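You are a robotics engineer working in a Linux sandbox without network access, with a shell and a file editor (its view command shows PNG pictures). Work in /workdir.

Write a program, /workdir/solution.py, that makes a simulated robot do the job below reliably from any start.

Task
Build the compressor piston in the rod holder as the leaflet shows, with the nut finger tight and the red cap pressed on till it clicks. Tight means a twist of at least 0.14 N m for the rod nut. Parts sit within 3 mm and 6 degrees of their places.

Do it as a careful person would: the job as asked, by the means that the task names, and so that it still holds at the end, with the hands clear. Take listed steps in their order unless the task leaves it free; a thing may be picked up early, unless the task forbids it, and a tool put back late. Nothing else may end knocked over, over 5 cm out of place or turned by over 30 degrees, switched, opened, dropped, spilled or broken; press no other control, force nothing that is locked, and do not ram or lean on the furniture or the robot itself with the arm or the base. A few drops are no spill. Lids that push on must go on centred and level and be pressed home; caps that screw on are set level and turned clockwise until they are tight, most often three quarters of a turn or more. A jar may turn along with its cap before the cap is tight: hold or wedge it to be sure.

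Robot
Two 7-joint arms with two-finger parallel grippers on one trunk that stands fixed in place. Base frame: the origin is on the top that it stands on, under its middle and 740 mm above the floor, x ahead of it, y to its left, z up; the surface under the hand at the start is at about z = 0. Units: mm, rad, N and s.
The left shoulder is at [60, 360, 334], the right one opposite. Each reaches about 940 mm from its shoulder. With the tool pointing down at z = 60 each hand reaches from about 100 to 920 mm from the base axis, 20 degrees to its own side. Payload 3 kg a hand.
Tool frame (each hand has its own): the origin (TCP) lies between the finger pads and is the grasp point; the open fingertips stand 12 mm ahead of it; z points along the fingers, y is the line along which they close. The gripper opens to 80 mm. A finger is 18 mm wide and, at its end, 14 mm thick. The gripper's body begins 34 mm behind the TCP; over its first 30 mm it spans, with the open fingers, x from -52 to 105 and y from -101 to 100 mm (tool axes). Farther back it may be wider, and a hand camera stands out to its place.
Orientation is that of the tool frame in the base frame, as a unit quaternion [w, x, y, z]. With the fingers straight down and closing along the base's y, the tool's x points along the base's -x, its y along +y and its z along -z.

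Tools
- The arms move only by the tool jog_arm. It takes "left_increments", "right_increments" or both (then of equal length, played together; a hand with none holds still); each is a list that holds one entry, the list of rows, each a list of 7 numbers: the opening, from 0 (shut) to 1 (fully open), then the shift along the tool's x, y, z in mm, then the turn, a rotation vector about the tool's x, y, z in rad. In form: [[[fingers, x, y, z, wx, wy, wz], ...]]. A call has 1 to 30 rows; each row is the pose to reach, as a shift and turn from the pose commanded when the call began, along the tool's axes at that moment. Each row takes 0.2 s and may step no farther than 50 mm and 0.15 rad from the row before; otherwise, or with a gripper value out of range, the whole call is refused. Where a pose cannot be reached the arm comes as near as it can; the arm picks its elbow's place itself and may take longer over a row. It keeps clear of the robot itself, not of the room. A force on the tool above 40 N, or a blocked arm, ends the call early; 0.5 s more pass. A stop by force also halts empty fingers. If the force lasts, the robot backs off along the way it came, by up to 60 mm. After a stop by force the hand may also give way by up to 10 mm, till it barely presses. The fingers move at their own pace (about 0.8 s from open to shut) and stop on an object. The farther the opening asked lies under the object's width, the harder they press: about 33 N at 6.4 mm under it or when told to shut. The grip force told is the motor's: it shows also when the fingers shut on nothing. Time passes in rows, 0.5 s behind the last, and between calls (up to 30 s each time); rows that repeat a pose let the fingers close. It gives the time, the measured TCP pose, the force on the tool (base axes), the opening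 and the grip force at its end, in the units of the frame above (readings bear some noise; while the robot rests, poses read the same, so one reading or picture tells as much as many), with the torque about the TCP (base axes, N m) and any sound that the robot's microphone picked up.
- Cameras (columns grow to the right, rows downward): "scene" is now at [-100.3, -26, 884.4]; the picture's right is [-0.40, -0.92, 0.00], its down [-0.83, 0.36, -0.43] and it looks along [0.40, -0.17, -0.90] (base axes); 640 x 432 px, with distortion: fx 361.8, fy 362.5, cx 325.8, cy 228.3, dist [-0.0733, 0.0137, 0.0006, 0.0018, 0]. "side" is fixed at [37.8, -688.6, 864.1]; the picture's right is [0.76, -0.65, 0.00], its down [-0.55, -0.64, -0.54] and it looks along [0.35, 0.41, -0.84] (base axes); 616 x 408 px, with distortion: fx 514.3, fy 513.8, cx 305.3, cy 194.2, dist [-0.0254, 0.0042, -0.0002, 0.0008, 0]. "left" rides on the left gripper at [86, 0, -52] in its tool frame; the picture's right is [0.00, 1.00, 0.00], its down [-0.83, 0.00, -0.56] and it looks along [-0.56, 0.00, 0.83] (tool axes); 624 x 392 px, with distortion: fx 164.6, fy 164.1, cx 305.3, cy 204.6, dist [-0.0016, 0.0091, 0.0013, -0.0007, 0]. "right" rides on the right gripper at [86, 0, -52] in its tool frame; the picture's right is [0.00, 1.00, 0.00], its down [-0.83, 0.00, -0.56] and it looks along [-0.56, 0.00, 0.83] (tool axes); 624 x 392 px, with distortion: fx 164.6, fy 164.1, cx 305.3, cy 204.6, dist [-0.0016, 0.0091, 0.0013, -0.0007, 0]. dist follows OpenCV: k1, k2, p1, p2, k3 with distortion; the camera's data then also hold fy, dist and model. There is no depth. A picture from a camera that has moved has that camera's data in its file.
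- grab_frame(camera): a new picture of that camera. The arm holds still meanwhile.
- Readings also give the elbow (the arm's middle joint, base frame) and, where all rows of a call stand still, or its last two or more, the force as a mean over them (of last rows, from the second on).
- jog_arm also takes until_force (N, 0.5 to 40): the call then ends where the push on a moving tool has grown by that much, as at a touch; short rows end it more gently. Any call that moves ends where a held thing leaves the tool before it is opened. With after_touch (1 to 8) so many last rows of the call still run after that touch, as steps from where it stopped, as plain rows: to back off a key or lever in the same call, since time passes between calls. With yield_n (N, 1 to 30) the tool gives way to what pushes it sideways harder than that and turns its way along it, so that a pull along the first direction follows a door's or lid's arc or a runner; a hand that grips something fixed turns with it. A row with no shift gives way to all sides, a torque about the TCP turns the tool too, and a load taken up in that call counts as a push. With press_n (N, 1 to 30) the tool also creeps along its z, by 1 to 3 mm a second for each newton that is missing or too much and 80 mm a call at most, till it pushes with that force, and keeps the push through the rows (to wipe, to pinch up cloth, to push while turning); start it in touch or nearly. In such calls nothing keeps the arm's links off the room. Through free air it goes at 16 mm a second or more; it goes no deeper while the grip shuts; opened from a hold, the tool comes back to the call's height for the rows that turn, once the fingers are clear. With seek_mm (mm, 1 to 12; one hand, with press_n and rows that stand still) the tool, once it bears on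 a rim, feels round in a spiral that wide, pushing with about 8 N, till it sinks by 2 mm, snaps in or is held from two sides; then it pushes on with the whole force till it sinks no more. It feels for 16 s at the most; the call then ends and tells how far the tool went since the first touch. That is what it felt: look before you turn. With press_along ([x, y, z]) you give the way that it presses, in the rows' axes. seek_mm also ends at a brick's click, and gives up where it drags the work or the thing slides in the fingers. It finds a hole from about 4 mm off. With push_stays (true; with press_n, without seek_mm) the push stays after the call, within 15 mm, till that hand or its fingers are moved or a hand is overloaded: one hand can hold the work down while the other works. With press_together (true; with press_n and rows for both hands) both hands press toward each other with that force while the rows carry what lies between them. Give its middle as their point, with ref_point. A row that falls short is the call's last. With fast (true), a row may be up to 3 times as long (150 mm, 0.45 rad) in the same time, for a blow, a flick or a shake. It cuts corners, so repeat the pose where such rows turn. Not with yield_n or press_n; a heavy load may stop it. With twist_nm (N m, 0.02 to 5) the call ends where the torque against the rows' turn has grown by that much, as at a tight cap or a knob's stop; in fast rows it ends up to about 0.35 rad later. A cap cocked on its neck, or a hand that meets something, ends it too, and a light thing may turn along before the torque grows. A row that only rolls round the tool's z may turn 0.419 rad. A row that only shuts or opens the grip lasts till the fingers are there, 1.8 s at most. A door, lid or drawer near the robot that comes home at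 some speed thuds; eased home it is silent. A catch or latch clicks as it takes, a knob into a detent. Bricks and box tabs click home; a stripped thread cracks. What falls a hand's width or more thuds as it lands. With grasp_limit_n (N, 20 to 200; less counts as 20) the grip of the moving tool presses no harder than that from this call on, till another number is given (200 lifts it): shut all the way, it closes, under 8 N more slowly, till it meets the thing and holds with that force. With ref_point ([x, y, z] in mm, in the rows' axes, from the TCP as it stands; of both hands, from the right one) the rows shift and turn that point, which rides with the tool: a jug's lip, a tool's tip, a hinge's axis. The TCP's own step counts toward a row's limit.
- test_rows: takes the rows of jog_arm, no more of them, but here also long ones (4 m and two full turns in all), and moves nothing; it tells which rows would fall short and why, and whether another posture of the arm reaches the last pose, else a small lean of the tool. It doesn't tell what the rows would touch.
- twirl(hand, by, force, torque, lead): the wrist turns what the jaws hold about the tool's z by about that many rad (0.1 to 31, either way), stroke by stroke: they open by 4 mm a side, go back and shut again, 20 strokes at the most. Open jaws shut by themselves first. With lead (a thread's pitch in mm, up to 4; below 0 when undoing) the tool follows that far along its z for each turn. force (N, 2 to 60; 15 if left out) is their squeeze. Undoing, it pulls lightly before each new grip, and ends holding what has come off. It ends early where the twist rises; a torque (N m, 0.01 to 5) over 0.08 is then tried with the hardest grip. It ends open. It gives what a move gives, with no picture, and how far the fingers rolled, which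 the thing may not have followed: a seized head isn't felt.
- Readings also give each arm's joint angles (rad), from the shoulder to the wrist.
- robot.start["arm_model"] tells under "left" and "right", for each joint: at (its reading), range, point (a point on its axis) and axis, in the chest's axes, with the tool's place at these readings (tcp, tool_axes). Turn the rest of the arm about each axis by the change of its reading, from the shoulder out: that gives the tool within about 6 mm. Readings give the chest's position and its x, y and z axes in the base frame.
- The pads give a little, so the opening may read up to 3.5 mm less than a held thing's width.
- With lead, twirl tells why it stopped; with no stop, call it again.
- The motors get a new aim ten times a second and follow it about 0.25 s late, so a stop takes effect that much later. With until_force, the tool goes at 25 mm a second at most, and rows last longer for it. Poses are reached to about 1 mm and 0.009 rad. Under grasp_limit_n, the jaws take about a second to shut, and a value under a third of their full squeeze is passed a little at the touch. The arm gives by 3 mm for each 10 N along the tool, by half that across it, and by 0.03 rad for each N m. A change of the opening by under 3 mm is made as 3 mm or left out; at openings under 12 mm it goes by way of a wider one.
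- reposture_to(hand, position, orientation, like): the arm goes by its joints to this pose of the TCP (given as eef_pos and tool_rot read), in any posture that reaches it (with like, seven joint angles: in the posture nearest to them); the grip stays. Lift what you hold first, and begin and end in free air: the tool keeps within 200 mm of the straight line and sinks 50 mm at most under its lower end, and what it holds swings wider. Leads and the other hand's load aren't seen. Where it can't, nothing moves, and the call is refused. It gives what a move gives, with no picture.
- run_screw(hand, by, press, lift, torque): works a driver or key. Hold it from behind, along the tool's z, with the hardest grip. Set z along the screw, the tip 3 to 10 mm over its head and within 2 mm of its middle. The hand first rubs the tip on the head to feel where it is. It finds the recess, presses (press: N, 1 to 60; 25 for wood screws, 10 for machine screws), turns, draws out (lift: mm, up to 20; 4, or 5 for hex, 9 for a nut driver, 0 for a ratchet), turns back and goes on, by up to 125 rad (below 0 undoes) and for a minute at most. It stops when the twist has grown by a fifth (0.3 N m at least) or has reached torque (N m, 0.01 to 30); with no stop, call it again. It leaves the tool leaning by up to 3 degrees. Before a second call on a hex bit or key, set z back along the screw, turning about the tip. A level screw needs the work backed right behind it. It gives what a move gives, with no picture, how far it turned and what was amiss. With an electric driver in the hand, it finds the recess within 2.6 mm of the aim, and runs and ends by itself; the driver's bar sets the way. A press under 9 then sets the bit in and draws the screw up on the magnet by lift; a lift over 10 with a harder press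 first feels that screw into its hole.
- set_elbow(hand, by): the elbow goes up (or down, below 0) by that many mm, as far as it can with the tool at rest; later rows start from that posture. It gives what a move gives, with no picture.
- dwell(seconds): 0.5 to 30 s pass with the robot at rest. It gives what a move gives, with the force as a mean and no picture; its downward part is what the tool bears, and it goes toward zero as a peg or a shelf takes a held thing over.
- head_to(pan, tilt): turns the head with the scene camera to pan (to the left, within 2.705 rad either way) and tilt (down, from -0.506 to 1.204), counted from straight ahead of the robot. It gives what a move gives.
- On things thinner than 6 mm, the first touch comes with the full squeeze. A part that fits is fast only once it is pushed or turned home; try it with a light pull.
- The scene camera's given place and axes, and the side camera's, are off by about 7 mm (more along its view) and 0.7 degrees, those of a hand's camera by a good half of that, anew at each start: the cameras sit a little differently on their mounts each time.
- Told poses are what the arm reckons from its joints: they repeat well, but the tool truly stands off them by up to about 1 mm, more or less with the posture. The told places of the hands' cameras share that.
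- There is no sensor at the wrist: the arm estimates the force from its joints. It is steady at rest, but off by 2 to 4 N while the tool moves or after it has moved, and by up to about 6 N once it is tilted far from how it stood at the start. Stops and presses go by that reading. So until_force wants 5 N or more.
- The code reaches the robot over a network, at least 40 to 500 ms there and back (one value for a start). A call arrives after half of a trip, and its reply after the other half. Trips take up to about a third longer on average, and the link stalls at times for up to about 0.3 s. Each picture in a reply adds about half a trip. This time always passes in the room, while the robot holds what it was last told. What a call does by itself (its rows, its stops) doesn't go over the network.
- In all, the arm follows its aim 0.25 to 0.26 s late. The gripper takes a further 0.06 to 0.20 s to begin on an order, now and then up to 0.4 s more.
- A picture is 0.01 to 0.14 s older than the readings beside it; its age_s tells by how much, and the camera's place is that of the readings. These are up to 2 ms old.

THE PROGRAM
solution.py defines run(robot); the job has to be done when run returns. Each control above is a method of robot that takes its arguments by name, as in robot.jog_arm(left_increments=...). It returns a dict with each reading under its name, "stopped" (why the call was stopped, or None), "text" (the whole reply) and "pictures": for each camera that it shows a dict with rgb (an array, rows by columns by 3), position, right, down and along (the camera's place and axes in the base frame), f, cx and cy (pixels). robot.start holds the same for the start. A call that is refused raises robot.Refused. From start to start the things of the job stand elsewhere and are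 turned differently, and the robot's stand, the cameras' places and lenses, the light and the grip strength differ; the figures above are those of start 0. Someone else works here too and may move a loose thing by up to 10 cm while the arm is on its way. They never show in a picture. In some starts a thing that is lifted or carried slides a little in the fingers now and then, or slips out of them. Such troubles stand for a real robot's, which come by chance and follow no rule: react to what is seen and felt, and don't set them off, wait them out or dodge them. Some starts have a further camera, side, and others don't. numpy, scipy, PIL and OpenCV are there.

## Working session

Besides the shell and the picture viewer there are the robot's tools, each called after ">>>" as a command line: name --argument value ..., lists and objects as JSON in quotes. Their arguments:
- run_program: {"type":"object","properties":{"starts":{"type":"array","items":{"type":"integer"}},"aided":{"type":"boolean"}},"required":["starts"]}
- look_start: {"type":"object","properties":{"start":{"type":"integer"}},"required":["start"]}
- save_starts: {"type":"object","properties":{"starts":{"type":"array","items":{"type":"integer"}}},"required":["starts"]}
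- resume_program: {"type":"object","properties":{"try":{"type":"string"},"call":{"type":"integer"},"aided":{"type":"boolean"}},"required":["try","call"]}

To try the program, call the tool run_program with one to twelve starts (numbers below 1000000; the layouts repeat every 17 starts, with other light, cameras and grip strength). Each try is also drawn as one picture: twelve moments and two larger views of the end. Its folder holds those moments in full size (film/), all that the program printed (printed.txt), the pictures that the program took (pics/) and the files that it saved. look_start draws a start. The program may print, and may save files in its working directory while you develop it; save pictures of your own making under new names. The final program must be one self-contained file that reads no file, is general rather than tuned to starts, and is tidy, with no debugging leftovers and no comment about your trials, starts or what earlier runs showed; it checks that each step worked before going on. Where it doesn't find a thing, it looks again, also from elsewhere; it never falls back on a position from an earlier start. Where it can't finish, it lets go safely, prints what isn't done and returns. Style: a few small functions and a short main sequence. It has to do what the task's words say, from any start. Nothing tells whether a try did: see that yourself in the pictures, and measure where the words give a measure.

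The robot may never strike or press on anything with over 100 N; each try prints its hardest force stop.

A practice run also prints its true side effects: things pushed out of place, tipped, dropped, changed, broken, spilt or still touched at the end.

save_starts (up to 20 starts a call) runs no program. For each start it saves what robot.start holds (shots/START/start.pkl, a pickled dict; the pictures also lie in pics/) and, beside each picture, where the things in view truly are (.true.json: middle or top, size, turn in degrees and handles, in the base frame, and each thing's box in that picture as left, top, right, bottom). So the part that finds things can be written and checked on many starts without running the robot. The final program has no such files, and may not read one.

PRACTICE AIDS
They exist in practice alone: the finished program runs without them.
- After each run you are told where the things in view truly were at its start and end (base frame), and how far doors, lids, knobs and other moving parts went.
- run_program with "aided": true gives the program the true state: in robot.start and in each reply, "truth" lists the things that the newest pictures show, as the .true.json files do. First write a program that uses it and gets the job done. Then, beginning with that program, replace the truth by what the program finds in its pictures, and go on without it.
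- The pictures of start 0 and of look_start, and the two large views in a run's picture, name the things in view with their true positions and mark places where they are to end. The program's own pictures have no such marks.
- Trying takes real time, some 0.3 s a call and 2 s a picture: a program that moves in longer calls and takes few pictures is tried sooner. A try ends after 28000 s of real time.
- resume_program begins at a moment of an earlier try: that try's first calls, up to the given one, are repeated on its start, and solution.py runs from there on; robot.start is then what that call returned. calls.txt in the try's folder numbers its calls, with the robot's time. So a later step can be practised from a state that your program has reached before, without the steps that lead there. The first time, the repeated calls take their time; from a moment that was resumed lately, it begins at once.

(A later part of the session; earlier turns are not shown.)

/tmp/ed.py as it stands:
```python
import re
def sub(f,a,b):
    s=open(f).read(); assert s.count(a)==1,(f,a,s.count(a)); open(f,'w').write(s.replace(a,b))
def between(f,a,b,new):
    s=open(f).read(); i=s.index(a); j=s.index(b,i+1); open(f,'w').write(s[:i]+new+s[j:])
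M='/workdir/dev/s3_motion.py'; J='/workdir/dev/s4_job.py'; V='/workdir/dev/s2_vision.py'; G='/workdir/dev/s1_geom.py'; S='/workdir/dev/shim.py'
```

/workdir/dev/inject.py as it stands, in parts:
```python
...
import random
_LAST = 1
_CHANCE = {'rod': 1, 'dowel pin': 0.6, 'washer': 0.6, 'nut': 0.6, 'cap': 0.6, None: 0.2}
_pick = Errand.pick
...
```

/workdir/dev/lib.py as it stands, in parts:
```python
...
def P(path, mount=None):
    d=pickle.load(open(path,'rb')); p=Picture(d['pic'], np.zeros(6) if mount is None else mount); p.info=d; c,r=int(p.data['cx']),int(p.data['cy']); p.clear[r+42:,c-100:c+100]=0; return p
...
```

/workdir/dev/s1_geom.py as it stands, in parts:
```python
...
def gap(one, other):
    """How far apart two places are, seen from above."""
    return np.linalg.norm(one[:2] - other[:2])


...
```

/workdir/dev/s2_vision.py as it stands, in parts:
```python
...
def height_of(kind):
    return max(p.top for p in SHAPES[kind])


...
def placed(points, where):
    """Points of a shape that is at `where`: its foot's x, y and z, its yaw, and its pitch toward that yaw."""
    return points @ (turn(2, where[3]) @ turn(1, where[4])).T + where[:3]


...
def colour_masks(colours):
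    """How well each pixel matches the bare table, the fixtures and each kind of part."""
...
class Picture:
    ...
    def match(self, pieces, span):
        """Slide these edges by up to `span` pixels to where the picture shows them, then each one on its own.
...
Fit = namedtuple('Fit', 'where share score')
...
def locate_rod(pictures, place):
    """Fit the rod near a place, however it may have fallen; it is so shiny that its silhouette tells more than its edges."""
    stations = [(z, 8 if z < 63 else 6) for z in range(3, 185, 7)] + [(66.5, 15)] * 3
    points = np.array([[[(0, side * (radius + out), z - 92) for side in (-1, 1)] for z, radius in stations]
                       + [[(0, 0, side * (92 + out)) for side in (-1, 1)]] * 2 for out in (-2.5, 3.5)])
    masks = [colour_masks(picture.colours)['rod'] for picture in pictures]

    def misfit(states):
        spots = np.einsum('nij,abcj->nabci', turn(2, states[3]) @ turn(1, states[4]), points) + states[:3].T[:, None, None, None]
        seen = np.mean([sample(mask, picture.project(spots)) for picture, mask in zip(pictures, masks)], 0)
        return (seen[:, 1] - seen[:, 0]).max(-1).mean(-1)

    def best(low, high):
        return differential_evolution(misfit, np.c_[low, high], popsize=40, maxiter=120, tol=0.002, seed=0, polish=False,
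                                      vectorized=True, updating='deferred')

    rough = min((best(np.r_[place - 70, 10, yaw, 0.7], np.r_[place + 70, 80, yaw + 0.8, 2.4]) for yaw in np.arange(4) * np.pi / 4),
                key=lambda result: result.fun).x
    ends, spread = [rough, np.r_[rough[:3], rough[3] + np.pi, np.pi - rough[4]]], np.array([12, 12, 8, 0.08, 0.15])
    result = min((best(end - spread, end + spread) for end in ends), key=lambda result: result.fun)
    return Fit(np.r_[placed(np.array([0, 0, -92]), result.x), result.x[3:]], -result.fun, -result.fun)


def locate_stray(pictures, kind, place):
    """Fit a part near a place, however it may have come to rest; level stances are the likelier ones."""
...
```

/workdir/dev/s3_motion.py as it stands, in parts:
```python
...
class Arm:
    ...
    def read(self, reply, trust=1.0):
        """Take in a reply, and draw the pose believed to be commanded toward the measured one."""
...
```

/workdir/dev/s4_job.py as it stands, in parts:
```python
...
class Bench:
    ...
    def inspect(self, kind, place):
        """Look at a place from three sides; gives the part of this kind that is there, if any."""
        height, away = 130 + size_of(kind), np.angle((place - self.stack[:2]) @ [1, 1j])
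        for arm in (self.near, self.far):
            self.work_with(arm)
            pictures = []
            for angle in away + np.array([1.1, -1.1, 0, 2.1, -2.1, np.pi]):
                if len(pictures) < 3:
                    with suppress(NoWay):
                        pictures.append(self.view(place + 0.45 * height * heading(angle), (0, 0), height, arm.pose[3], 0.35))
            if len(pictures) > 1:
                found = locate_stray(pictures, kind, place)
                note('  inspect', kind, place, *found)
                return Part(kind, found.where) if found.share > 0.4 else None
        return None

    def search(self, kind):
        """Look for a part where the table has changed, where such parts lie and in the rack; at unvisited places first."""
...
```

```bash
cd /workdir; cat > dev/t8.py <<'EOF'
"""inspections in the logs, anew"""
from lib import *
import sys
NAME={'washer':'rod washer','nut':'rod nut','cap':'thread cap','rod':'piston rod'}
def inspections(d):
    L=open(d+'/log.txt').read(); ms=[np.array(eval(x))/[1,1,1,1e3,1e3,1e3] for x in re.findall(r'^mount (\[.*\])',L,re.M)]
    near=re.search(r'^\d+ jog_arm (.) survey/overview/view',L,re.M).group(1); ns=[]; side=near
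    for l in L.split('\n'):
        m=re.match(r'\d+ jog_arm (.) ',l)
        if m: side=m.group(1)
        m=re.match(r'(\d+) PIC .*inspect',l)
        if m: ns.append((int(m.group(1)),side))
        m=re.match(r'  inspect ([a-z ]+) (\[.*?\]) (\[.*?\]) ([\d.-]+)',l)
        if m:
            yield m.group(1),np.array(eval(m.group(2))),np.array(eval(m.group(3))),float(m.group(4)),[P(d+'/p%03d.pkl'%n,ms[s!=near].copy()) for n,s in ns if s==ns[-1][1]],[n for n,s in ns]
            ns=[]
if __name__=='__main__':
    want=sys.argv[1]
    for d in [x for a in sys.argv[2:] for x in sorted(glob.glob('runs/'+a+'*'))]:
        seen=[]
        for kind,place,where,share,pics,ns in inspections(d):
            if want not in (kind,'all') or any(gap(place,s)<6 and k==kind for k,s in seen): continue
            seen.append((kind,place))
            T=[t for p in pics for t in p.info['truth'] or [] if t['name']==NAME.get(kind,kind)]
            f=locate_stray(pics,kind,place); mid=placed(np.array([0,0,height_of(kind)/2]),f.where)
            t=min(T,key=lambda t:np.linalg.norm(mid-t['centre'])) if T else None
            print(d[5:],kind,ns[:1],place,'was %.2f'%share,'now %.2f'%f.share,f.where,'err',mid-t['centre'] if t else None, t and t['tilt'],flush=True)
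EOF
python - <<'EOF'
exec(open('/tmp/ed.py').read())
sub(V,"""    masks = [colour_masks(picture.colours)['rod'] for picture in pictures]
""","""    masks = [np.dstack([m['rod'], m['rod'] * (1 - m['cream'])]) for m in (colour_masks(p.colours) for p in pictures)]
""")
sub(V,"""        return (seen[:, 1] - seen[:, 0]).max(-1).mean(-1)
""","""        sunk = np.maximum(92 * np.abs(np.cos(states[4])) - states[2], 0)
        return (seen[:, 1] - seen[:, 0]).max(-2).min(-1).mean(-1) + sunk / 100
""")
EOF
time dev/py dev/t8.py rod 031 032 035
```

```text
031_start102 rod [620] [ 372. -166.] was 0.12 now 0.58 [ 354.56 -231.15   78.23    1.45    1.89] err [ 2.36  1.9  -0.15] 108
031_start102 rod [632] [364.  30.] was 0.06 now 0.23 [367.4   87.8  158.27   4.74   2.58] err [  5.98 184.67  30.91] 108
031_start102 rod [644] [550.  52.] was 0.10 now 0.21 [517.68 -67.52  31.94   1.45   1.23] err [165.18 164.91  14.18] 108
031_start102 rod [661] [528.1   51.26] was 0.11 now 0.19 [539.77 -89.26  68.38   1.62   1.57] err [172.59 149.15  19.04] 108
031_start102 rod [684] [ 358. -182.] was 0.23 now 0.70 [ 354.57 -232.14   75.82    1.44    1.88] err [ 2.69  1.33 -1.14] 108
031_start102 rod [696] [544.  54.] was 0.08 now 0.23 [500.78 -74.34   0.     1.32   1.03] err [157.17 148.53  -1.35] 108
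031_start102 rod [735] [ 364. -174.] was 0.20 now 0.59 [ 353.97 -232.52   78.11    1.45    1.89] err [ 1.89  0.56 -0.13] 108
031_start102 rod [850] [ 268. -126.] was 0.08 now 0.32 [ 396.02 -158.97   13.27    2.36    0.92] err [-19.18  38.73  20.47] 108
031_start104 rod [103] [446. 368.] was 0.21 now 0.53 [489.4  387.74   5.19   3.57   1.37] err [ 2.14  0.79 -0.11] 78
031_start104 rod [117] [554. 436.] was 0.11 now 0.32 [454.86 370.04   3.47   0.73   0.71] err [94.53 61.11 49.86] 78
031_start104 rod [135] [364. 322.] was 0.13 now 0.50 [488.94 388.07   6.4    3.58   1.38] err [ 1.57  0.64 -0.43] 78
031_start104 rod [147] [524.08 450.44] was 0.14 now 0.29 [445.62 369.06   0.61   0.32   0.75] err [100.22  39.86  44.51] 78
031_start104 rod [171] [434. 360.] was 0.13 now 0.54 [489.2  387.64   5.2    3.57   1.36] err [1.92 0.88 0.17] 78
031_start104 rod [185] [540. 450.] was 0.10 now 0.32 [462.05 373.86   5.32   0.82   0.74] err [99.54 70.34 49.75] 78
031_start104 rod [410] [440. 364.] was 0.17 now 0.53 [489.99 388.     6.27   3.57   1.37] err [2.67 0.92 0.41] 78
031_start105 rod [147] [412. 178.] was 0.27 now 0.68 [462.72 231.5   25.45   3.96   1.68] err [-0.02 -1.71  2.23] 95
031_start105 rod [159] [596. 342.] was 0.11 now 0.34 [528.66 229.99   1.15   1.28   0.69] err [145.65 120.19  59.63] 95
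031_start105 rod [179] [204. 220.] was 0.06 now 0.13 [178.14 172.45  57.35   0.93   1.84] err [-168.53   77.98   19.93] 95
031_start105 rod [195] [550. 492.] was 0.07 now 0.14 [448.59 471.59   7.77   1.22   1.57] err [ 80.8 392.3  -4.9] 95
031_start105 rod [211] [574.18 342.98] was 0.03 now 0.15 [522.99 244.19  75.73   1.09   1.92] err [163.15 155.4   31.4 ] 95
031_start105 rod [241] [612. 346.] was 0.15 now 0.32 [529.48 230.72   1.01   1.23   0.69] err [149.27 120.28  59.26] 95
031_start105 rod [267] [678. 258.] was 0.09 now 0.12 [687.42 138.66 157.58   1.29   2.45] err [303.73  29.25  73.25] 95
031_start105 rod [287] [632. 168.] was 0.13 now 0.17 [526.89 143.08  85.45   5.83   1.84] err [207.15 -61.53  47.47] 95
031_start105 rod [341] [602. 350.] was 0.08 now 0.20 [523.82 224.11  68.3    1.2    1.55] err [157.14 144.37  57.55] 95
031_start106 rod [449] [330. 110.] was 0.25 now 0.56 [358.4   57.28  30.9    2.04   1.71] err [ 0.98  2.03 -2.61] 100
031_start106 rod [461] [394. 454.] was 0.07 now 0.12 [404.53 372.77   8.15   1.61   1.42] err [ 84.5  327.07   1.45] 100
031_start106 rod [474] [252. -80.] was 0.10 now 0.14 [194.88 -83.   144.79   1.65   2.48] err [-125.61 -163.08   51.01] 100
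031_start106 rod [487] [506.1 419.9] was 0.14 now 0.21 [478.83 278.2   61.89   1.35   1.57] err [182.71 231.54  40.93] 100
031_start107 rod [90] [410. -80.] was 0.12 now 0.59 [398.17 -10.44  17.38   4.86   1.63] err [-0.9  -1.72 -1.12] 95
031_start107 rod [104] [324.  34.] was 0.06 now 0.24 [412.47 -71.59   2.71   2.01   0.7 ] err [-25.94  82.56  60.26] 95
031_start107 rod [116] [538.  30.] was 0.07 now 0.21 [483.85 -94.09  26.42   1.29   1.17] err [94.46 87.64 49.75] 95
031_start107 rod [134] [180. -50.] was 0.05 now 0.16 [157.97 -84.35  71.86   0.89   1.96] err [-200.89   81.99   23.89] 95
031_start107 rod [148] [517.11  30.08] was 0.10 now 0.24 [452.81  35.18  98.16   4.63   1.9 ] err [32.98 47.95 55.14] 95
031_start107 rod [174] [214. 114.] was 0.04 now 0.25 [217.49  65.77 139.7    5.96   2.41] err [-137.06  146.51   57.64] 95
031_start107 rod [188] [408. -74.] was 0.17 now 0.58 [398.78 -11.92  18.96   4.86   1.64] err [-0.31 -3.13 -0.68] 95
031_start107 rod [200] [532.  32.] was 0.13 now 0.20 [498.29  12.33   0.49   0.78   0.55] err [119.67 146.34  66.34] 95
032_start102 rod [89] [568.  80.] was 0.27 now 0.27 [517.41  40.04   5.99   0.81   0.58] err [ 24.74  25.84 -19.85] 0
032_start102 rod [114] [364.  34.] was 0.14 now 0.16 [274.79  19.    14.71   1.16   1.6 ] err [-216.44   52.83  -90.96] 0
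032_start102 rod [129] [678. 146.] was 0.08 now 0.09 [723.55 247.94   9.57   4.73   1.62] err [197.09 104.56 -97.85] 0
032_start104 rod [102] [562. 478.] was 0.11 now 0.16 [575.13 360.39  55.88   2.03   1.52] err [ 10.96  -7.91 -42.42] 0
032_start104 rod [118] [678. 556.] was 0.09 now 0.10 [732.31 651.65   0.1    4.68   1.53] err [206.31 108.28 -98.87] 0
032_start104 rod [140] [356. 422.] was 0.11 now 0.16 [368.7  325.92   4.77   1.69   1.39] err [-164.77  -34.64  -81.87] 0
032_start104 rod [152] [582. 354.] was 0.15 now 0.17 [580.22 326.03   3.27   2.     0.94] err [ 26.04 -57.18 -45.06] 0
032_start105 rod [90] [628. 392.] was 0.16 now 0.28 [587.46 322.14   1.65   2.16   0.55] err [-13.51  20.34 -22.53] 0
032_start105 rod [111] [204. 218.] was 0.10 now 0.18 [187.61 186.67   0.07   0.93   1.5 ] err [-330.93  -81.55  -96.81] 0
032_start105 rod [125] [552. 278.] was 0.16 now 0.27 [601.04 278.56 152.61   1.97   2.55] err [  6.95 -15.82 -27.1 ] 0
032_start105 rod [142] [548. 506.] was 0.25 now 0.14 [449.23 471.3    7.43   1.23   1.61] err [-93.83 216.41 -98.84] 0
032_start106 rod [87] [400. 318.] was 0.46 now 0.46 [446.79 332.26  19.34   3.68   1.59] err [-22.62 -13.16   0.89] 91
032_start106 rod [134] [340. 376.] was 0.47 now 0.50 [460.86 396.13  10.47   4.14   1.34] err [-0.77 -2.74  2.33] 76
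032_start107 rod [90] [364. -30.] was 0.69 now 0.69 [433.88 -24.34  23.57   3.27   1.67] err [-2.39 -2.1   1.18] 95
032_start107 rod [136] [604.  74.] was 0.11 now 0.27 [492.76  48.76   0.11   5.62   0.59] err [ 15.53 -12.86 -26.12] 0
032_start107 rod [154] [560.  54.] was 0.27 now 0.27 [607.47 -19.23   4.23   2.66   0.59] err [ 44.04 -25.67 -21.71] 0
032_start107 rod [173] [216. 112.] was 0.16 now 0.14 [367.88  52.53  51.51   3.05   1.27] err [-237.98   30.98  -23.79] 0
032_start107 rod [516] [ 468. -148.] was 0.58 now 0.58 [ 490.65 -212.39   21.4     1.93    1.67] err [-0.99 -1.3  -0.47] 95
032_start107 rod [573] [330.  48.] was 0.68 now 0.68 [250.42 185.46  17.07   5.5    1.65] err [ 0.62 -3.72 -3.43] 95
032_start108 rod [86] [468. 338.] was 0.55 now 0.54 [464.43 366.44  22.19   4.75   1.69] err [  1.16 -18.35  -1.68] 95
035_start107 rod [91] [486. -64.] was 0.34 now 0.37 [486.79 -38.55  34.01   4.29   1.76] err [-14.47 -31.47  -4.09] 100
035_start107 rod [105] [326.  34.] was 0.11 now 0.14 [340.7  -47.52   3.21   1.79   1.42] err [-143.29  131.72   -3.89] 100
035_start107 rod [117] [186. -48.] was 0.12 now 0.12 [110.26   4.05  13.18   5.68   1.59] err [-277.76   41.32   -9.25] 100
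035_start107 rod [148] [484. -74.] was 0.36 now 0.34 [481.55 -49.06  31.21   4.3    1.74] err [-19.29 -42.45  -5.46] 100
035_start107 rod [162] [530.  26.] was 0.23 now 0.21 [ 447.56 -113.99    7.19    0.93    1.03] err [30.99 39.61 33.75] 100
035_start107 rod [176] [216. 116.] was 0.11 now 0.11 [180.75 204.09   3.37   5.07   1.56] err [-250.9   207.44  -16.48] 100
035_start108 rod [85] [476. 484.] was 0.14 now 0.19 [502.99 386.62 103.88   2.11   2.16] err [ 13.84 -27.47 -50.88] 0
035_start108 rod [101] [326. 502.] was 0.13 now 0.27 [306.21 526.86 145.33   4.97   2.48] err [-129.03   -8.07  -30.61] 0
035_start109 rod [89] [414. 468.] was 0.15 now 0.17 [394.21 449.84  11.11   0.78   0.7 ] err [-53.41 135.14 -21.38] 0
035_start109 rod [109] [648. 240.] was 0.16 now 0.12 [701.71 141.58  42.74   1.49   1.68] err [ 218.68 -123.76  -70.57] 0
035_start109 rod [123] [514. 364.] was 0.14 now 0.19 [427.04 374.31  14.39   6.02   0.88] err [  5.78  -1.45 -29.62] 0
035_start109 rod [137] [186. 362.] was 0.13 now 0.15 [195.41 409.12   4.54   4.51   1.56] err [-313.    -38.52  -97.37] 0
035_start110 rod [90] [602. 460.] was 0.10 now 0.09 [627.93 432.7   99.24   3.42   1.96] err [ 70.64  20.17 -38.84] 0
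035_start110 rod [110] [182. 226.] was 0.11 now 0.14 [109.43 205.92  58.36   0.09   1.89] err [-278.25 -174.77  -73.98] 0
035_start110 rod [128] [602. 312.] was 0.06 now 0.08 [458.14 354.51  42.52   0.05   1.27] err [ 71.49 -30.06 -33.46] 0
035_start110 rod [146] [498. 390.] was 0.18 now 0.22 [507.17 417.9    4.47   3.9    0.78] err [-14.99 -15.52 -32.51] 0
real	6m59.:00s
user	6m59.371s
sys	0m0.443s
```

```bash
cd /workdir; python - <<'EOF'
exec(open('/tmp/ed.py').read())
between(V,"    def best(low, high):","def locate_stray",'''    def best(middle, spread):
        return differential_evolution(misfit, np.c_[middle - spread, middle + spread], popsize=40, maxiter=120, tol=0.002, seed=0,
                                      polish=False, vectorized=True, updating='deferred')

    rough = [best(np.r_[place, 45, yaw, np.pi / 2], np.r_[70, 70, 35, 0.4, 0.85]) for yaw in np.arange(8) * np.pi / 4]
    rough.sort(key=lambda result: result.fun)
    result = min((best(result.x, np.r_[20, 20, 8, 0.08, 0.15]) for result in rough[:2]), key=lambda result: result.fun)
    return Fit(np.r_[placed(np.array([0, 0, -92]), result.x), result.x[3:]], -result.fun, -result.fun)


''')
EOF
sed -i 's/            seen.append((kind,place))/            seen.append((kind,place))\n            if share<float(os.environ.get("MIN",0)): continue/; s/^import sys/import sys, os/' dev/t8.py
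time MIN=0.25 dev/py dev/t8.py rod 031 032 035
```

```text
031_start105 rod [147] [412. 178.] was 0.27 now 0.68 [462.8  231.35  25.97   3.96   1.69] err [-0.   -1.73  2.37] 95
031_start106 rod [449] [330. 110.] was 0.25 now 0.56 [358.51  57.31  30.43   2.04   1.7 ] err [ 1.05  2.1  -2.7 ] 100
032_start102 rod [89] [568.  80.] was 0.27 now 0.27 [504.95  25.09   0.08   0.81   0.65] err [ 15.63  14.68 -29.35] 0
032_start105 rod [142] [548. 506.] was 0.25 now 0.14 [449.16 471.29   7.62   1.23   1.61] err [-93.88 216.39 -98.75] 0
032_start106 rod [87] [400. 318.] was 0.46 now 0.54 [470.51 346.77  17.29   3.68   1.57] err [1.19 1.18 0.66] 91
032_start106 rod [134] [340. 376.] was 0.47 now 0.54 [462.54 401.9   11.57   4.16   1.36] err [1.7  2.13 1.9 ] 76
032_start107 rod [90] [364. -30.] was 0.69 now 0.69 [434.   -24.29  23.51   3.27   1.67] err [-2.31 -2.    1.46] 95
032_start107 rod [154] [560.  54.] was 0.27 now 0.28 [545.24  14.25 147.22   5.74   2.44] err [ 78.65 -46.53 -26.25] 0
032_start107 rod [516] [ 468. -148.] was 0.58 now 0.58 [ 490.62 -213.87   19.15    1.93    1.65] err [-0.64 -2.47 -0.96] 95
032_start107 rod [573] [330.  48.] was 0.68 now 0.68 [250.3  185.61  17.42   5.5    1.65] err [ 0.52 -3.59 -2.78] 95
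032_start108 rod [86] [468. 338.] was 0.55 now 0.55 [463.36 376.11  20.16   4.76   1.66] err [ 0.59 -8.9  -1.34] 95
035_start107 rod [91] [486. -64.] was 0.34 now 0.42 [497.82 -12.66  41.87   4.29   1.78] err [-2.92 -5.36  1.72] 100
035_start107 rod [148] [484. -74.] was 0.36 now 0.43 [497.78 -12.37  41.84   4.3    1.78] err [-2.9  -5.13  1.82] 100
real	2m14.651s
user	2m14.178s
sys	0m0.456s
```

```bash
cd /workdir; sed -i "s/^_LAST = 1$/_LAST = 17/; s/'rod': 1,/'rod': 0.1,/" dev/inject.py; python - <<'EOF'
exec(open('/tmp/ed.py').read())
sub(J,"found.share > 0.4 else None","found.share > 0.38 else None")
EOF
dev/mk inject
```

```text
1276 solution.py
```

>>> run_program --starts '[111,112,113,114]' --aided true

```text
start 111: the program ran to its end; ended at 998 s after 530 calls; force stops 3, the hardest at 40 N; side effects: none; picture: runs/036_start111/film.png
truly, at the start (base frame, mm): piston rod middle [520.0, 476.0, 103.0], turned -105.0 degrees; bottom plate middle [278.0, 261.0, 10.0], turned -96.0 degrees; rider band middle [257.0, -71.0, 6.0], turned -63.0 degrees; ring carrier middle [177.0, 213.0, 7.0], turned -91.0 degrees; scraper ring middle [361.0, 0.0, 4.0], turned -109.0 degrees; ring carrier middle [210.0, 396.0, 7.0], turned -83.0 degrees; sealing ring middle [206.0, 131.0, 4.0], turned -70.0 degrees; ring carrier middle [150.0, 504.0, 7.0], turned -64.0 degrees; sealing ring middle [210.0, 39.0, 4.0], turned -117.0 degrees; band carrier middle [362.0, 334.0, 9.0], turned -64.0 degrees; rider band middle [404.0, -102.0, 6.0], turned -100.0 degrees; dowel pin middle [507.0, 428.0, 21.0], turned -105.0 degrees; dowel pin middle [499.0, 399.0, 21.0], turned -105.0 degrees; top plate middle [331.0, 431.0, 5.0], turned -73.0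 degrees; rod washer middle [491.0, 368.0, 20.0], turned -105.0 degrees; rod nut middle [407.0, 132.0, 6.0], turned -66.0 degrees
truly, at the end (base frame, mm): piston rod middle [360.0, 220.0, 103.0], turned -90.0 degrees; bottom plate middle [340.0, 83.0, 10.0], turned -131.0 degrees; rider band middle [257.0, -71.0, 6.0], turned -63.0 degrees; ring carrier middle [176.0, 212.0, 7.0], turned -92.0 degrees; scraper ring middle [361.0, 0.0, 4.0], turned -109.0 degrees; ring carrier middle [210.0, 396.0, 7.0], turned -83.0 degrees; sealing ring middle [206.0, 131.0, 4.0], turned -70.0 degrees; ring carrier middle [150.0, 504.0, 7.0], turned -64.0 degrees; sealing ring middle [210.0, 39.0, 4.0], turned -117.0 degrees; band carrier middle [362.0, 334.0, 9.0], turned -64.0 degrees; rider band middle [404.0, -102.0, 6.0], turned -100.0 degrees; top plate middle [331.0, 431.0, 5.0], turned -73.0 degrees; rod washer middle [491.0, 368.0, 20.0], turned -105.0 degrees; rod nut middle [407.0, 132.0, 6.0], turned -66.0 degrees; thread cap middle [284.0, 207.0, 7.0], turned -89.0 degrees; leaflet middle [563.0, -53.0, 133.0], turned -86.0 degrees
bottom plate: it is not between the fingers
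Stopped: the bottom plate could not be seated. Not built in: bottom plate, rider band, ring carrier, scraper ring, ring carrier, sealing ring, ring carrier, sealing ring, band carrier, rider band, dowel pin, dowel pin, top plate, washer, nut, cap.
robot time 997.8 calls 530 cpu 169

start 112: the program ran to its end; ended at 2182 s after 1265 calls; force stops 0; side effects: none; picture: runs/036_start112/film.png
truly, at the start (base frame, mm): piston rod middle [504.0, 354.0, 103.0], turned -99.0 degrees; bottom plate middle [356.0, 344.0, 10.0], turned -64.0 degrees; rider band middle [146.0, -23.0, 6.0], turned -124.0 degrees; ring carrier middle [233.0, 335.0, 7.0], turned -71.0 degrees; scraper ring middle [335.0, 39.0, 4.0], turned -80.0 degrees; ring carrier middle [261.0, 429.0, 7.0], turned -85.0 degrees; sealing ring middle [248.0, 219.0, 4.0], turned -78.0 degrees; ring carrier middle [169.0, 505.0, 7.0], turned -67.0 degrees; sealing ring middle [256.0, 46.0, 4.0], turned -97.0 degrees; band carrier middle [431.0, 448.0, 9.0], turned -69.0 degrees; rider band middle [258.0, -102.0, 6.0], turned -74.0 degrees; dowel pin middle [496.0, 305.0, 21.0], turned -99.0 degrees; dowel pin middle [491.0, 275.0, 21.0], turned -99.0 degrees; top plate middle [277.0, 530.0, 5.0], turned -68.0 degrees; rod washer middle [486.0, 244.0, 20.0], turned -99.0 degrees; rod nut middle [249.0, 109.0, 6.0], turned -79.0 degrees
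truly, at the end (base frame, mm): piston rod middle [360.0, 220.0, 103.0], turned 90.0 degrees; bottom plate middle [360.0, 220.0, 90.0], turned -85.0 degrees; rider band middle [360.0, 220.0, 94.0], turned -25.0 degrees; ring carrier middle [360.0, 220.0, 120.0], turned -121.0 degrees; scraper ring middle [359.0, 220.0, 109.0], turned -50.0 degrees; ring carrier middle [360.0, 220.0, 107.0], turned -130.0 degrees; sealing ring middle [360.0, 219.0, 123.0], turned -51.0 degrees; ring carrier middle [360.0, 220.0, 134.0], turned -142.0 degrees; sealing ring middle [360.0, 220.0, 136.0], turned -67.0 degrees; band carrier middle [360.0, 220.0, 149.0], turned -93.0 degrees; rider band middle [360.0, 220.0, 151.0], turned -47.0 degrees; dowel pin middle [407.0, 245.0, 3.0], turned -37.0 degrees; top plate middle [277.0, 530.0, 5.0], turned -68.0 degrees; rod washer middle [487.0, 243.0, 20.0], turned -98.0 degrees; rod nut middle [249.0, 109.0, 6.0], turned -79.0 degrees; thread cap middle [425.0, 88.0, 7.0], turned -70.0 degrees
rod: TEST DROP at [415. 271. 255.]
rod: it does not go down onto its seat
rod: it does not go down onto its seat
rod: it does not go down onto its seat
bottom plate: the arm stopped: stopped in row 5 (left hand): the held thing left the tool; the commanded pose is now the measured one
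rider band: TEST DROP at [264.  73. 254.]
sealing ring: it is not where it was
dowel pin: TEST DROP at [424. 260. 255.]
dowel pin: neither hand can get at it
dowel pin: neither hand can get at it
dowel pin: it is not between the fingers
dowel pin: neither hand can get at it
dowel pin: it is not between the fingers
dowel pin: neither hand can get at it
dowel pin: it is not between the fingers
Stopped: the dowel pin could not be seated. Not built in: dowel pin, top plate, washer, nut, cap.
robot time 2182.4 calls 1265 cpu 254

start 113: the program ran to its end; ended at 1664 s after 825 calls; force stops 0; side effects: none; picture: runs/036_start113/film.png
truly, at the start (base frame, mm): piston rod middle [518.0, 338.0, 103.0], turned -70.0 degrees; bottom plate middle [270.0, 205.0, 10.0], turned -103.0 degrees; rider band middle [220.0, -76.0, 6.0], turned -74.0 degrees; ring carrier middle [190.0, 221.0, 7.0], turned -85.0 degrees; scraper ring middle [378.0, -17.0, 4.0], turned -56.0 degrees; ring carrier middle [261.0, 422.0, 7.0], turned -124.0 degrees; sealing ring middle [182.0, 119.0, 4.0], turned -97.0 degrees; ring carrier middle [369.0, 427.0, 7.0], turned -56.0 degrees; sealing ring middle [241.0, 19.0, 4.0], turned -111.0 degrees; band carrier middle [400.0, 343.0, 9.0], turned -93.0 degrees; rider band middle [355.0, -126.0, 6.0], turned -95.0 degrees; dowel pin middle [535.0, 291.0, 21.0], turned -70.0 degrees; dowel pin middle [545.0, 263.0, 21.0], turned -70.0 degrees; top plate middle [277.0, 520.0, 5.0], turned -56.0 degrees; rod washer middle [555.0, 233.0, 20.0], turned -70.0 degrees; rod nut middle [301.0, 116.0, 6.0], turned -76.0 degrees
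truly, at the end (base frame, mm): piston rod middle [360.0, 220.0, 103.0], turned -90.0 degrees; bottom plate middle [360.0, 220.0, 90.0], turned 1.0 degrees; rider band middle [360.0, 219.0, 94.0], turned -43.0 degrees; ring carrier middle [360.0, 220.0, 134.0], turned -40.0 degrees; scraper ring middle [360.0, 219.0, 109.0], turned 34.0 degrees; ring carrier middle [360.0, 220.0, 120.0], turned -154.0 degrees; sealing ring middle [361.0, 220.0, 123.0], turned -82.0 degrees; ring carrier middle [360.0, 220.0, 107.0], turned -116.0 degrees; sealing ring middle [361.0, 220.0, 136.0], turned -81.0 degrees; band carrier middle [360.0, 220.0, 149.0], turned -91.0 degrees; rider band middle [360.0, 220.0, 151.0], turned 10.0 degrees; dowel pin middle [523.0, 252.0, 13.0], turned -79.0 degrees; top plate middle [277.0, 520.0, 5.0], turned -56.0 degrees; rod washer middle [556.0, 233.0, 20.0], turned -70.0 degrees; rod nut middle [301.0, 116.0, 6.0], turned -76.0 degrees; thread cap middle [353.0, 122.0, 7.0], turned -110.0 degrees
dowel pin: TEST DROP at [434. 240. 255.]
dowel pin: neither hand can get at it
dowel pin: it is not between the fingers
dowel pin: neither hand can get at it
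dowel pin: it is not between the fingers
dowel pin: it is not between the fingers
dowel pin: neither hand can get at it
dowel pin: it is not between the fingers
Stopped: the dowel pin could not be seated. Not built in: dowel pin, top plate, washer, nut, cap.
robot time 1664.0 calls 825 cpu 138

start 114: the program ran to its end; ended at 2105 s after 1141 calls; force stops 0; side effects: none; picture: runs/036_start114/film.png
truly, at the start (base frame, mm): piston rod middle [416.0, 442.0, 103.0], turned -69.0 degrees; bottom plate middle [258.0, 259.0, 10.0], turned -64.0 degrees; rider band middle [150.0, -8.0, 6.0], turned -97.0 degrees; ring carrier middle [170.0, 260.0, 7.0], turned -77.0 degrees; scraper ring middle [381.0, -2.0, 4.0], turned -130.0 degrees; ring carrier middle [185.0, 430.0, 7.0], turned -104.0 degrees; sealing ring middle [225.0, 135.0, 4.0], turned -92.0 degrees; ring carrier middle [217.0, 531.0, 7.0], turned -83.0 degrees; sealing ring middle [255.0, 9.0, 4.0], turned -87.0 degrees; band carrier middle [318.0, 375.0, 9.0], turned -79.0 degrees; rider band middle [341.0, -111.0, 6.0], turned -106.0 degrees; dowel pin middle [434.0, 395.0, 21.0], turned -69.0 degrees; dowel pin middle [445.0, 367.0, 21.0], turned -69.0 degrees; top plate middle [314.0, 493.0, 5.0], turned -63.0 degrees; rod washer middle [457.0, 337.0, 20.0], turned -69.0 degrees; rod nut middle [469.0, 231.0, 6.0], turned -64.0 degrees
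truly, at the end (base frame, mm): piston rod middle [360.0, 220.0, 103.0], turned -90.0 degrees; bottom plate middle [360.0, 220.0, 90.0], turned -125.0 degrees; rider band middle [360.0, 220.0, 94.0], turned -68.0 degrees; ring carrier middle [360.0, 220.0, 120.0], turned -2.0 degrees; scraper ring middle [360.0, 220.0, 109.0], turned -40.0 degrees; ring carrier middle [360.0, 220.0, 134.0], turned -131.0 degrees; sealing ring middle [360.0, 220.0, 123.0], turned -34.0 degrees; ring carrier middle [360.0, 220.0, 107.0], turned -128.0 degrees; sealing ring middle [360.0, 220.0, 136.0], turned -58.0 degrees; band carrier middle [360.0, 220.0, 149.0], turned -89.0 degrees; rider band middle [360.0, 220.0, 151.0], turned -31.0 degrees; dowel pin middle [360.0, 203.0, 156.0], turned -171.0 degrees; top plate middle [360.0, 220.0, 162.0], turned -87.0 degrees; rod washer middle [361.0, 219.0, 169.0], turned -67.0 degrees; rod nut middle [413.0, 225.0, 6.0], turned -67.0 degrees; thread cap middle [324.0, 122.0, 7.0], turned -111.0 degrees
dowel pin: TEST DROP at [396. 286. 255.]
dowel pin: the hand met something on its way down
washer: TEST DROP at [454. 339. 220.]
nut: TEST DROP at [434. 228. 255.]
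nut: neither hand can get at it
nut: neither hand can get at it
nut: neither hand can get at it
nut: neither hand can get at it
nut: neither hand can get at it
nut: neither hand can get at it
nut: neither hand can get at it
Stopped: the nut could not be seated. Not built in: nut, cap.
robot time 2104.6 calls 1141 cpu 311
```

```bash
cd /workdir; dev/lg 036_start111 "STEP bottom" | sed 's/Hold(leans=\(.*\), point/Hold(point/' | head -70; grep STOP runs/036_start111/log.txt | cut -c1-260
```

```text
STEP bottom plate 0 80
  spot bottom plate [279.4, 260.57, 0.0, 2.09, 0.0] 0.49 1.51
  grasp right Hold(point=(-8, 0, 11), height=13, opening=66, width=45.1) [2.09, 0.0, 0.0]
  spot bottom plate [278.9, 260.41, 0.0, 2.09, 0.0] 0.44 0.53
  width 45.0
  search bottom plate [[318.0, 80.0], [182.0, 216.0], [204.0, 398.0], [538.0, 474.0], [318.0, 80.0]] 4
  inspect bottom plate [318.0, 80.0] [317.64, 78.32, 2.41, 1.27, 0.09] 0.49 76.26
  grasp right Hold(point=(-2, 0, 5), height=4.0, opening=70, width=None) [1.27, 0.0, -0.09]
  width 53.4
  search bottom plate [[340.0, 82.0], [532.0, 478.0], [678.0, 256.0], [340.0, 82.0]] 3
  inspect bottom plate [340.0, 82.0] [340.03, 80.58, 2.43, 1.45, 0.09] 0.47 71.48
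  grasp right Hold(point=(-2, 0, 5), height=4.0, opening=70, width=None) [1.06, 0.0, -0.08]
  width 53.2
  search bottom plate [[340.0, 82.0], [536.0, 476.0], [340.0, 82.0]] 2
  inspect bottom plate [536.0, 476.0] [522.94, 473.89, 0.0, 2.54, 0.0] 0.31 2.77
  inspect bottom plate [340.0, 82.0] [339.09, 80.01, 2.27, 1.44, 0.08] 0.47 71.14
  grasp right Hold(point=(-2, 0, 5), height=4.0, opening=70, width=None) [1.05, 0.0, -0.08]
  width 53.2
  search bottom plate [[340.0, 82.0], [182.0, 214.0], [206.0, 396.0], [538.0, 474.0], [340.0, 82.0]] 4
  inspect bottom plate [182.0, 214.0] [177.34, 209.43, 24.4, 3.71, 2.93] 0.24 -15.89
  inspect bottom plate [206.0, 396.0] [208.77, 395.14, 2.63, 0.57, 0.1] 0.36 26.72
  inspect bottom plate [538.0, 474.0] [525.03, 478.13, 0.0, 5.74, 0.0] 0.26 -16.16
  inspect bottom plate [340.0, 82.0] [339.28, 80.38, 2.46, 1.46, 0.09] 0.43 53.42
  grasp right Hold(point=(-2, 0, 5), height=4.0, opening=70, width=None) [1.07, 0.0, -0.08]
  width 53.0
  search bottom plate [[340.0, 82.0], [534.0, 478.0], [678.0, 258.0], [342.0, 434.0], [340.0, 82.0]] 5
  inspect bottom plate [678.0, 258.0] [709.17, 247.66, 30.31, 3.14, 2.18] 0.08 -39.06
  inspect bottom plate [342.0, 434.0] [330.14, 431.51, 20.0, 3.42, 3.14] 0.3 0.6
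  inspect bottom plate [534.0, 478.0] [531.96, 480.63, 28.61, 3.39, 2.64] 0.2 -27.91
  inspect bottom plate [340.0, 82.0] [339.12, 80.28, 2.6, 1.07, 0.1] 0.43 53.89
  grasp right Hold(point=(-2, 0, 5), height=4.0, opening=70, width=None) [1.07, 0.0, -0.1]
  width 53.0
  search bottom plate [[340.0, 82.0], [538.0, 476.0], [340.0, 82.0]] 2
  inspect bottom plate [538.0, 476.0] [520.82, 476.78, 31.64, 0.29, 2.92] 0.3 -0.34
  inspect bottom plate [340.0, 82.0] [339.3, 79.54, 2.58, 1.36, 0.1] 0.46 64.4
  grasp right Hold(point=(-2, 0, 5), height=4.0, opening=70, width=None) [1.09, 0.0, -0.09]
  width 53.0
  search bottom plate [[340.0, 82.0], [182.0, 216.0], [204.0, 396.0], [538.0, 474.0], [340.0, 82.0]] 4
  inspect bottom plate [182.0, 216.0] [175.91, 212.48, 0.0, 1.52, 0.0] 0.38 34.56
  spot bottom plate [175.74, 212.59, 0.0, 1.52, 0.0] 0.42 0.2
  grasp left Hold(point=(-8, 0, 11), height=13, opening=66, width=45.1) [-0.79, 0.72, 0.72]
  spot bottom plate [175.75, 212.3, 0.0, 1.52, 0.0] 0.37 0.29
  width 40.5
TROUBLE it is not between the fingers
147 jog_arm r build_in/build_in/deliver/_dropping_pick/pick t 263.0 p [317.8, 78.8, 12.7] w 70.1 F [-0.6, 0.2, 1.4] q [0.71, 0.56, 0.26, 2.3, -0.44, 0.32, 0.09] {'until_force': 10}  STOP stopped in row 6 (right hand): the force on the tool passed its limit at 
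198 jog_arm r build_in/build_in/deliver/move_aside/let_go/grip t 364.4 p [339.8, 79.9, 13.5] w 70.1 F [-0.8, 0.1, 0.2] q [0.69, 0.57, 0.23, 2.3, -0.51, 0.23, 0.33]   STOP stopped in row 2 (right hand): the force on the tool passed its limit at 40 N (the readin
433 jog_arm r build_in/build_in/deliver/move_aside/let_go/grip t 820.7 p [339.9, 79.7, 13.6] w 60.0 F [-0.7, -0.9, 0.7] q [0.66, 0.58, 0.25, 2.3, -0.58, 0.22, 0.38]   STOP stopped in row 2 (right hand): the force on the tool passed its limit at 40 N (the readi
```

```bash
cd /workdir; dev/lg 036_start112 "STEP dowel" | sed 's/Hold(leans=\(.*\), point/Hold(point/' | head -50; echo; dev/lg 036_start113 "STEP dowel" | sed 's/Hold(leans=\(.*\), point/Hold(point/' | head -40
```

```text
STEP dowel pin -17 145
  spot dowel pin [491.45, 275.49, 10.0, -1.72, 0.0] 0.49 0.48
  grasp left Hold(point=(-3.5, 0, 9), height=16.5, opening=20, width=4.9) [-2.09, -0.25, -0.25]
  spot dowel pin [491.41, 275.47, 10.0, -1.72, 0.0] 0.41 0.04
  width 4.9
  goal [-0.17, 0.25, 0.0, 0.0, 0.0] 0.53
  lower [0.0, 0.0, 0.0, 0.0, 0.0] [1.25, 0.32, 1.55] F
  pat 0.8 F
STEP dowel pin 17 145
  spot dowel pin [496.55, 304.74, 10.0, -1.72, 0.0] 0.53 0.23
  grasp left Hold(point=(-3.5, 0, 9), height=16.5, opening=20, width=4.9) [-2.62, 0.0, 0.0]
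  spot dowel pin [496.39, 304.78, 10.0, -1.72, 0.0] 0.43 0.17
  width 5.1
TROUBLE TEST DROP at [424. 260. 255.]
  search dowel pin [[522.0, 354.0], [402.0, 244.0], [496.0, 274.0], [502.0, 304.0], [496.39, 304.78], [492.01, 275.1]] 9
  inspect dowel pin [522.0, 354.0] [520.2, 361.73, 10.34, 5.63, 0.63] 0.27 -2.14
  inspect dowel pin [402.0, 244.0] [401.56, 235.64, 2.9, 0.94, 1.57] 0.49 12.66
TROUBLE neither hand can get at it
  search dowel pin [[400.0, 244.0], [526.0, 356.0], [494.0, 274.0], [502.0, 306.0], [496.39, 304.78], [492.01, 275.1]] 7
  inspect dowel pin [494.0, 274.0] [486.61, 279.0, 0.45, 5.61, 0.42] 0.39 6.1
TROUBLE neither hand can get at it
  search dowel pin [[404.0, 246.0], [528.0, 356.0], [556.0, 508.0], [556.0, 480.0], [496.39, 304.78], [492.01, 275.1]] 10
  inspect dowel pin [556.0, 508.0] [545.17, 515.64, 18.8, 5.2, 1.02] 0.16 -9.95
  inspect dowel pin [556.0, 480.0] [545.39, 464.34, 1.45, 0.1, 0.77] 0.08 -15.18
  spot dowel pin [496.31, 303.63, 10.0, -1.72, 0.0] 0.47 1.15
  grasp left Hold(point=(-3.5, 0, 9), height=16.5, opening=20, width=4.9) [0.79, 0.0, 0.0]
  spot dowel pin [496.24, 303.47, 10.0, -1.71, 0.0] 0.41 0.17
  width 0.0
TROUBLE it is not between the fingers
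  search dowel pin [[400.0, 244.0], [522.0, 354.0], [632.0, 154.0], [496.0, 274.0], [496.24, 303.47], [491.98, 273.77]] 8
  inspect dowel pin [632.0, 154.0] [630.61, 153.05, 2.62, 4.66, 1.33] 0.1 -9.23
  inspect dowel pin [400.0, 244.0] [401.62, 235.66, 2.9, 0.93, 1.57] 0.46 10.76
TROUBLE neither hand can get at it
  search dowel pin [[400.0, 246.0], [526.0, 354.0], [502.0, 304.0], [496.0, 274.0], [496.24, 303.47], [491.98, 273.77]] 6
  inspect dowel pin [526.0, 354.0] [518.43, 348.33, 0.74, 5.48, 0.52] 0.31 0.9
  inspect dowel pin [502.0, 304.0] [493.85, 297.76, 0.28, 1.01, 0.36] 0.34 2.46
  inspect dowel pin [496.0, 274.0] [491.52, 270.68, -0.14, 1.21, 0.22] 0.3 0.33
  spot dowel pin [497.02, 303.86, 10.0, -1.71, 0.0] 0.53 0.88
  grasp left Hold(point=(-3.5, 0, 9), height=16.5, opening=20, width=4.9) [-2.88, 0.0, 0.0]
  spot dowel pin [496.97, 303.83, 10.0, -1.72, 0.0] 0.43 0.06
  width 0.0
TROUBLE it is not between the fingers
  search dowel pin [[404.0, 246.0], [528.0, 356.0], [554.0, 510.0], [554.0, 302.0], [496.97, 303.83], [492.58, 274.16]] 11
  inspect dowel pin [554.0, 302.0] [536.06, 312.81, 6.4, 5.03, 0.58] 0.18 -8.85
  inspect dowel pin [554.0, 510.0] [558.9, 501.63, 2.51, 2.1, 1.26] 0.0 -19.8
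  inspect dowel pin [404.0, 246.0] [401.69, 235.8, 2.9, 0.94, 1.57] 0.44 9.42
TROUBLE neither hand can get at it
  search dowel pin [[524.0, 354.0], [402.0, 244.0], [496.0, 274.0], [630.0, 154.0], [496.97, 303.83], [492.58, 274.16]] 8
  inspect dowel pin [630.0, 154.0] [632.44, 153.29, 2.64, 4.7, 1.34] 0.12 -7.74
  inspect dowel pin [524.0, 354.0] [522.46, 355.66, 12.27, 1.47, 0.68] 0.32 1.29

STEP dowel pin -17 145
  spot dowel pin [535.67, 292.22, 10.0, -1.22, 0.0] 0.52 1.94
  grasp left Hold(point=(-3.5, 0, 9), height=16.5, opening=20, width=4.9) [-0.52, 0.0, 0.0]
  spot dowel pin [535.29, 292.21, 10.0, -1.22, 0.0] 0.44 0.37
  width 4.8
  goal [-0.02, -0.25, 0.0, 0.06, 0.0] 0.51
  lower [0.0, 0.0, 0.0, 0.0, 0.0] [0.75, 0.05, -0.1] F
  pat 1.7 F
STEP dowel pin 17 145
  spot dowel pin [545.97, 264.07, 10.0, -1.23, 0.0] 0.58 1.72
  grasp left Hold(point=(-3.5, 0, 9), height=16.5, opening=20, width=4.9) [-1.57, 0.0, 0.0]
  spot dowel pin [546.18, 264.15, 10.0, -1.23, 0.0] 0.46 0.22
  width 4.8
TROUBLE TEST DROP at [434. 240. 255.]
  search dowel pin [[554.0, 320.0], [530.0, 252.0], [568.0, 234.0], [378.0, 164.0], [536.17, 292.44], [546.18, 264.15]] 6
  inspect dowel pin [554.0, 320.0] [568.66, 301.1, 2.45, 1.81, 1.22] 0.29 -0.7
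  inspect dowel pin [530.0, 252.0] [535.8, 255.26, 12.08, 3.34, 1.57] 0.51 15.0
TROUBLE neither hand can get at it
  search dowel pin [[546.0, 326.0], [530.0, 252.0], [554.0, 264.0], [678.0, 242.0], [536.17, 292.44], [546.18, 264.15]] 6
  inspect dowel pin [546.0, 326.0] [539.0, 304.93, 2.57, 3.38, 1.29] 0.13 -11.2
  inspect dowel pin [554.0, 264.0] [545.8, 259.25, 0.04, 1.04, 0.28] 0.25 -3.45
  inspect dowel pin [678.0, 242.0] [668.3, 242.0, 2.51, 0.0, 1.26] 0.0 -12.9
  spot dowel pin [536.8, 292.5, 10.0, -1.23, 0.0] 0.48 0.62
  grasp left Hold(point=(-3.5, 0, 9), height=16.5, opening=20, width=4.9) [1.31, 0.0, 0.0]
  spot dowel pin [536.75, 292.02, 10.0, -1.23, 0.0] 0.42 0.48
  width 0.0
TROUBLE it is not between the fingers
  search dowel pin [[552.0, 322.0], [530.0, 252.0], [396.0, 240.0], [364.0, 262.0], [536.75, 292.02], [546.87, 263.77]] 4
  inspect dowel pin [396.0, 240.0] [414.66, 235.61, 2.51, 3.13, 1.26] 0.12 -11.65
  inspect dowel pin [364.0, 262.0] [357.37, 258.09, 0.33, 0.84, 0.38] 0.22 -5.83
  inspect dowel pin [530.0, 252.0] [535.48, 254.83, 11.43, 3.35, 1.57] 0.52 15.51
TROUBLE neither hand can get at it
  search dowel pin [[554.0, 320.0], [530.0, 252.0], [568.0, 234.0], [378.0, 164.0], [536.75, 292.02], [546.87, 263.77]] 6
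  inspect dowel pin [568.0, 234.0] [569.34, 233.51, 6.37, 1.46, 0.66] 0.31 0.91
  inspect dowel pin [378.0, 164.0] [393.7, 167.74, 2.59, 3.25, 1.31] 0.18 -8.63
  inspect dowel pin [554.0, 320.0] [563.7, 312.83, 6.65, 3.42, 1.57] 0.28 -1.66
  spot dowel pin [536.76, 292.87, 10.0, -1.23, 0.0] 0.51 0.85
  grasp left Hold(point=(-3.5, 0, 9), height=16.5, opening=20, width=4.9) [-2.09, 0.0, 0.0]
  spot dowel pin [536.87, 292.81, 10.0, -1.23, 0.0] 0.4 0.12
  width 0.0
```

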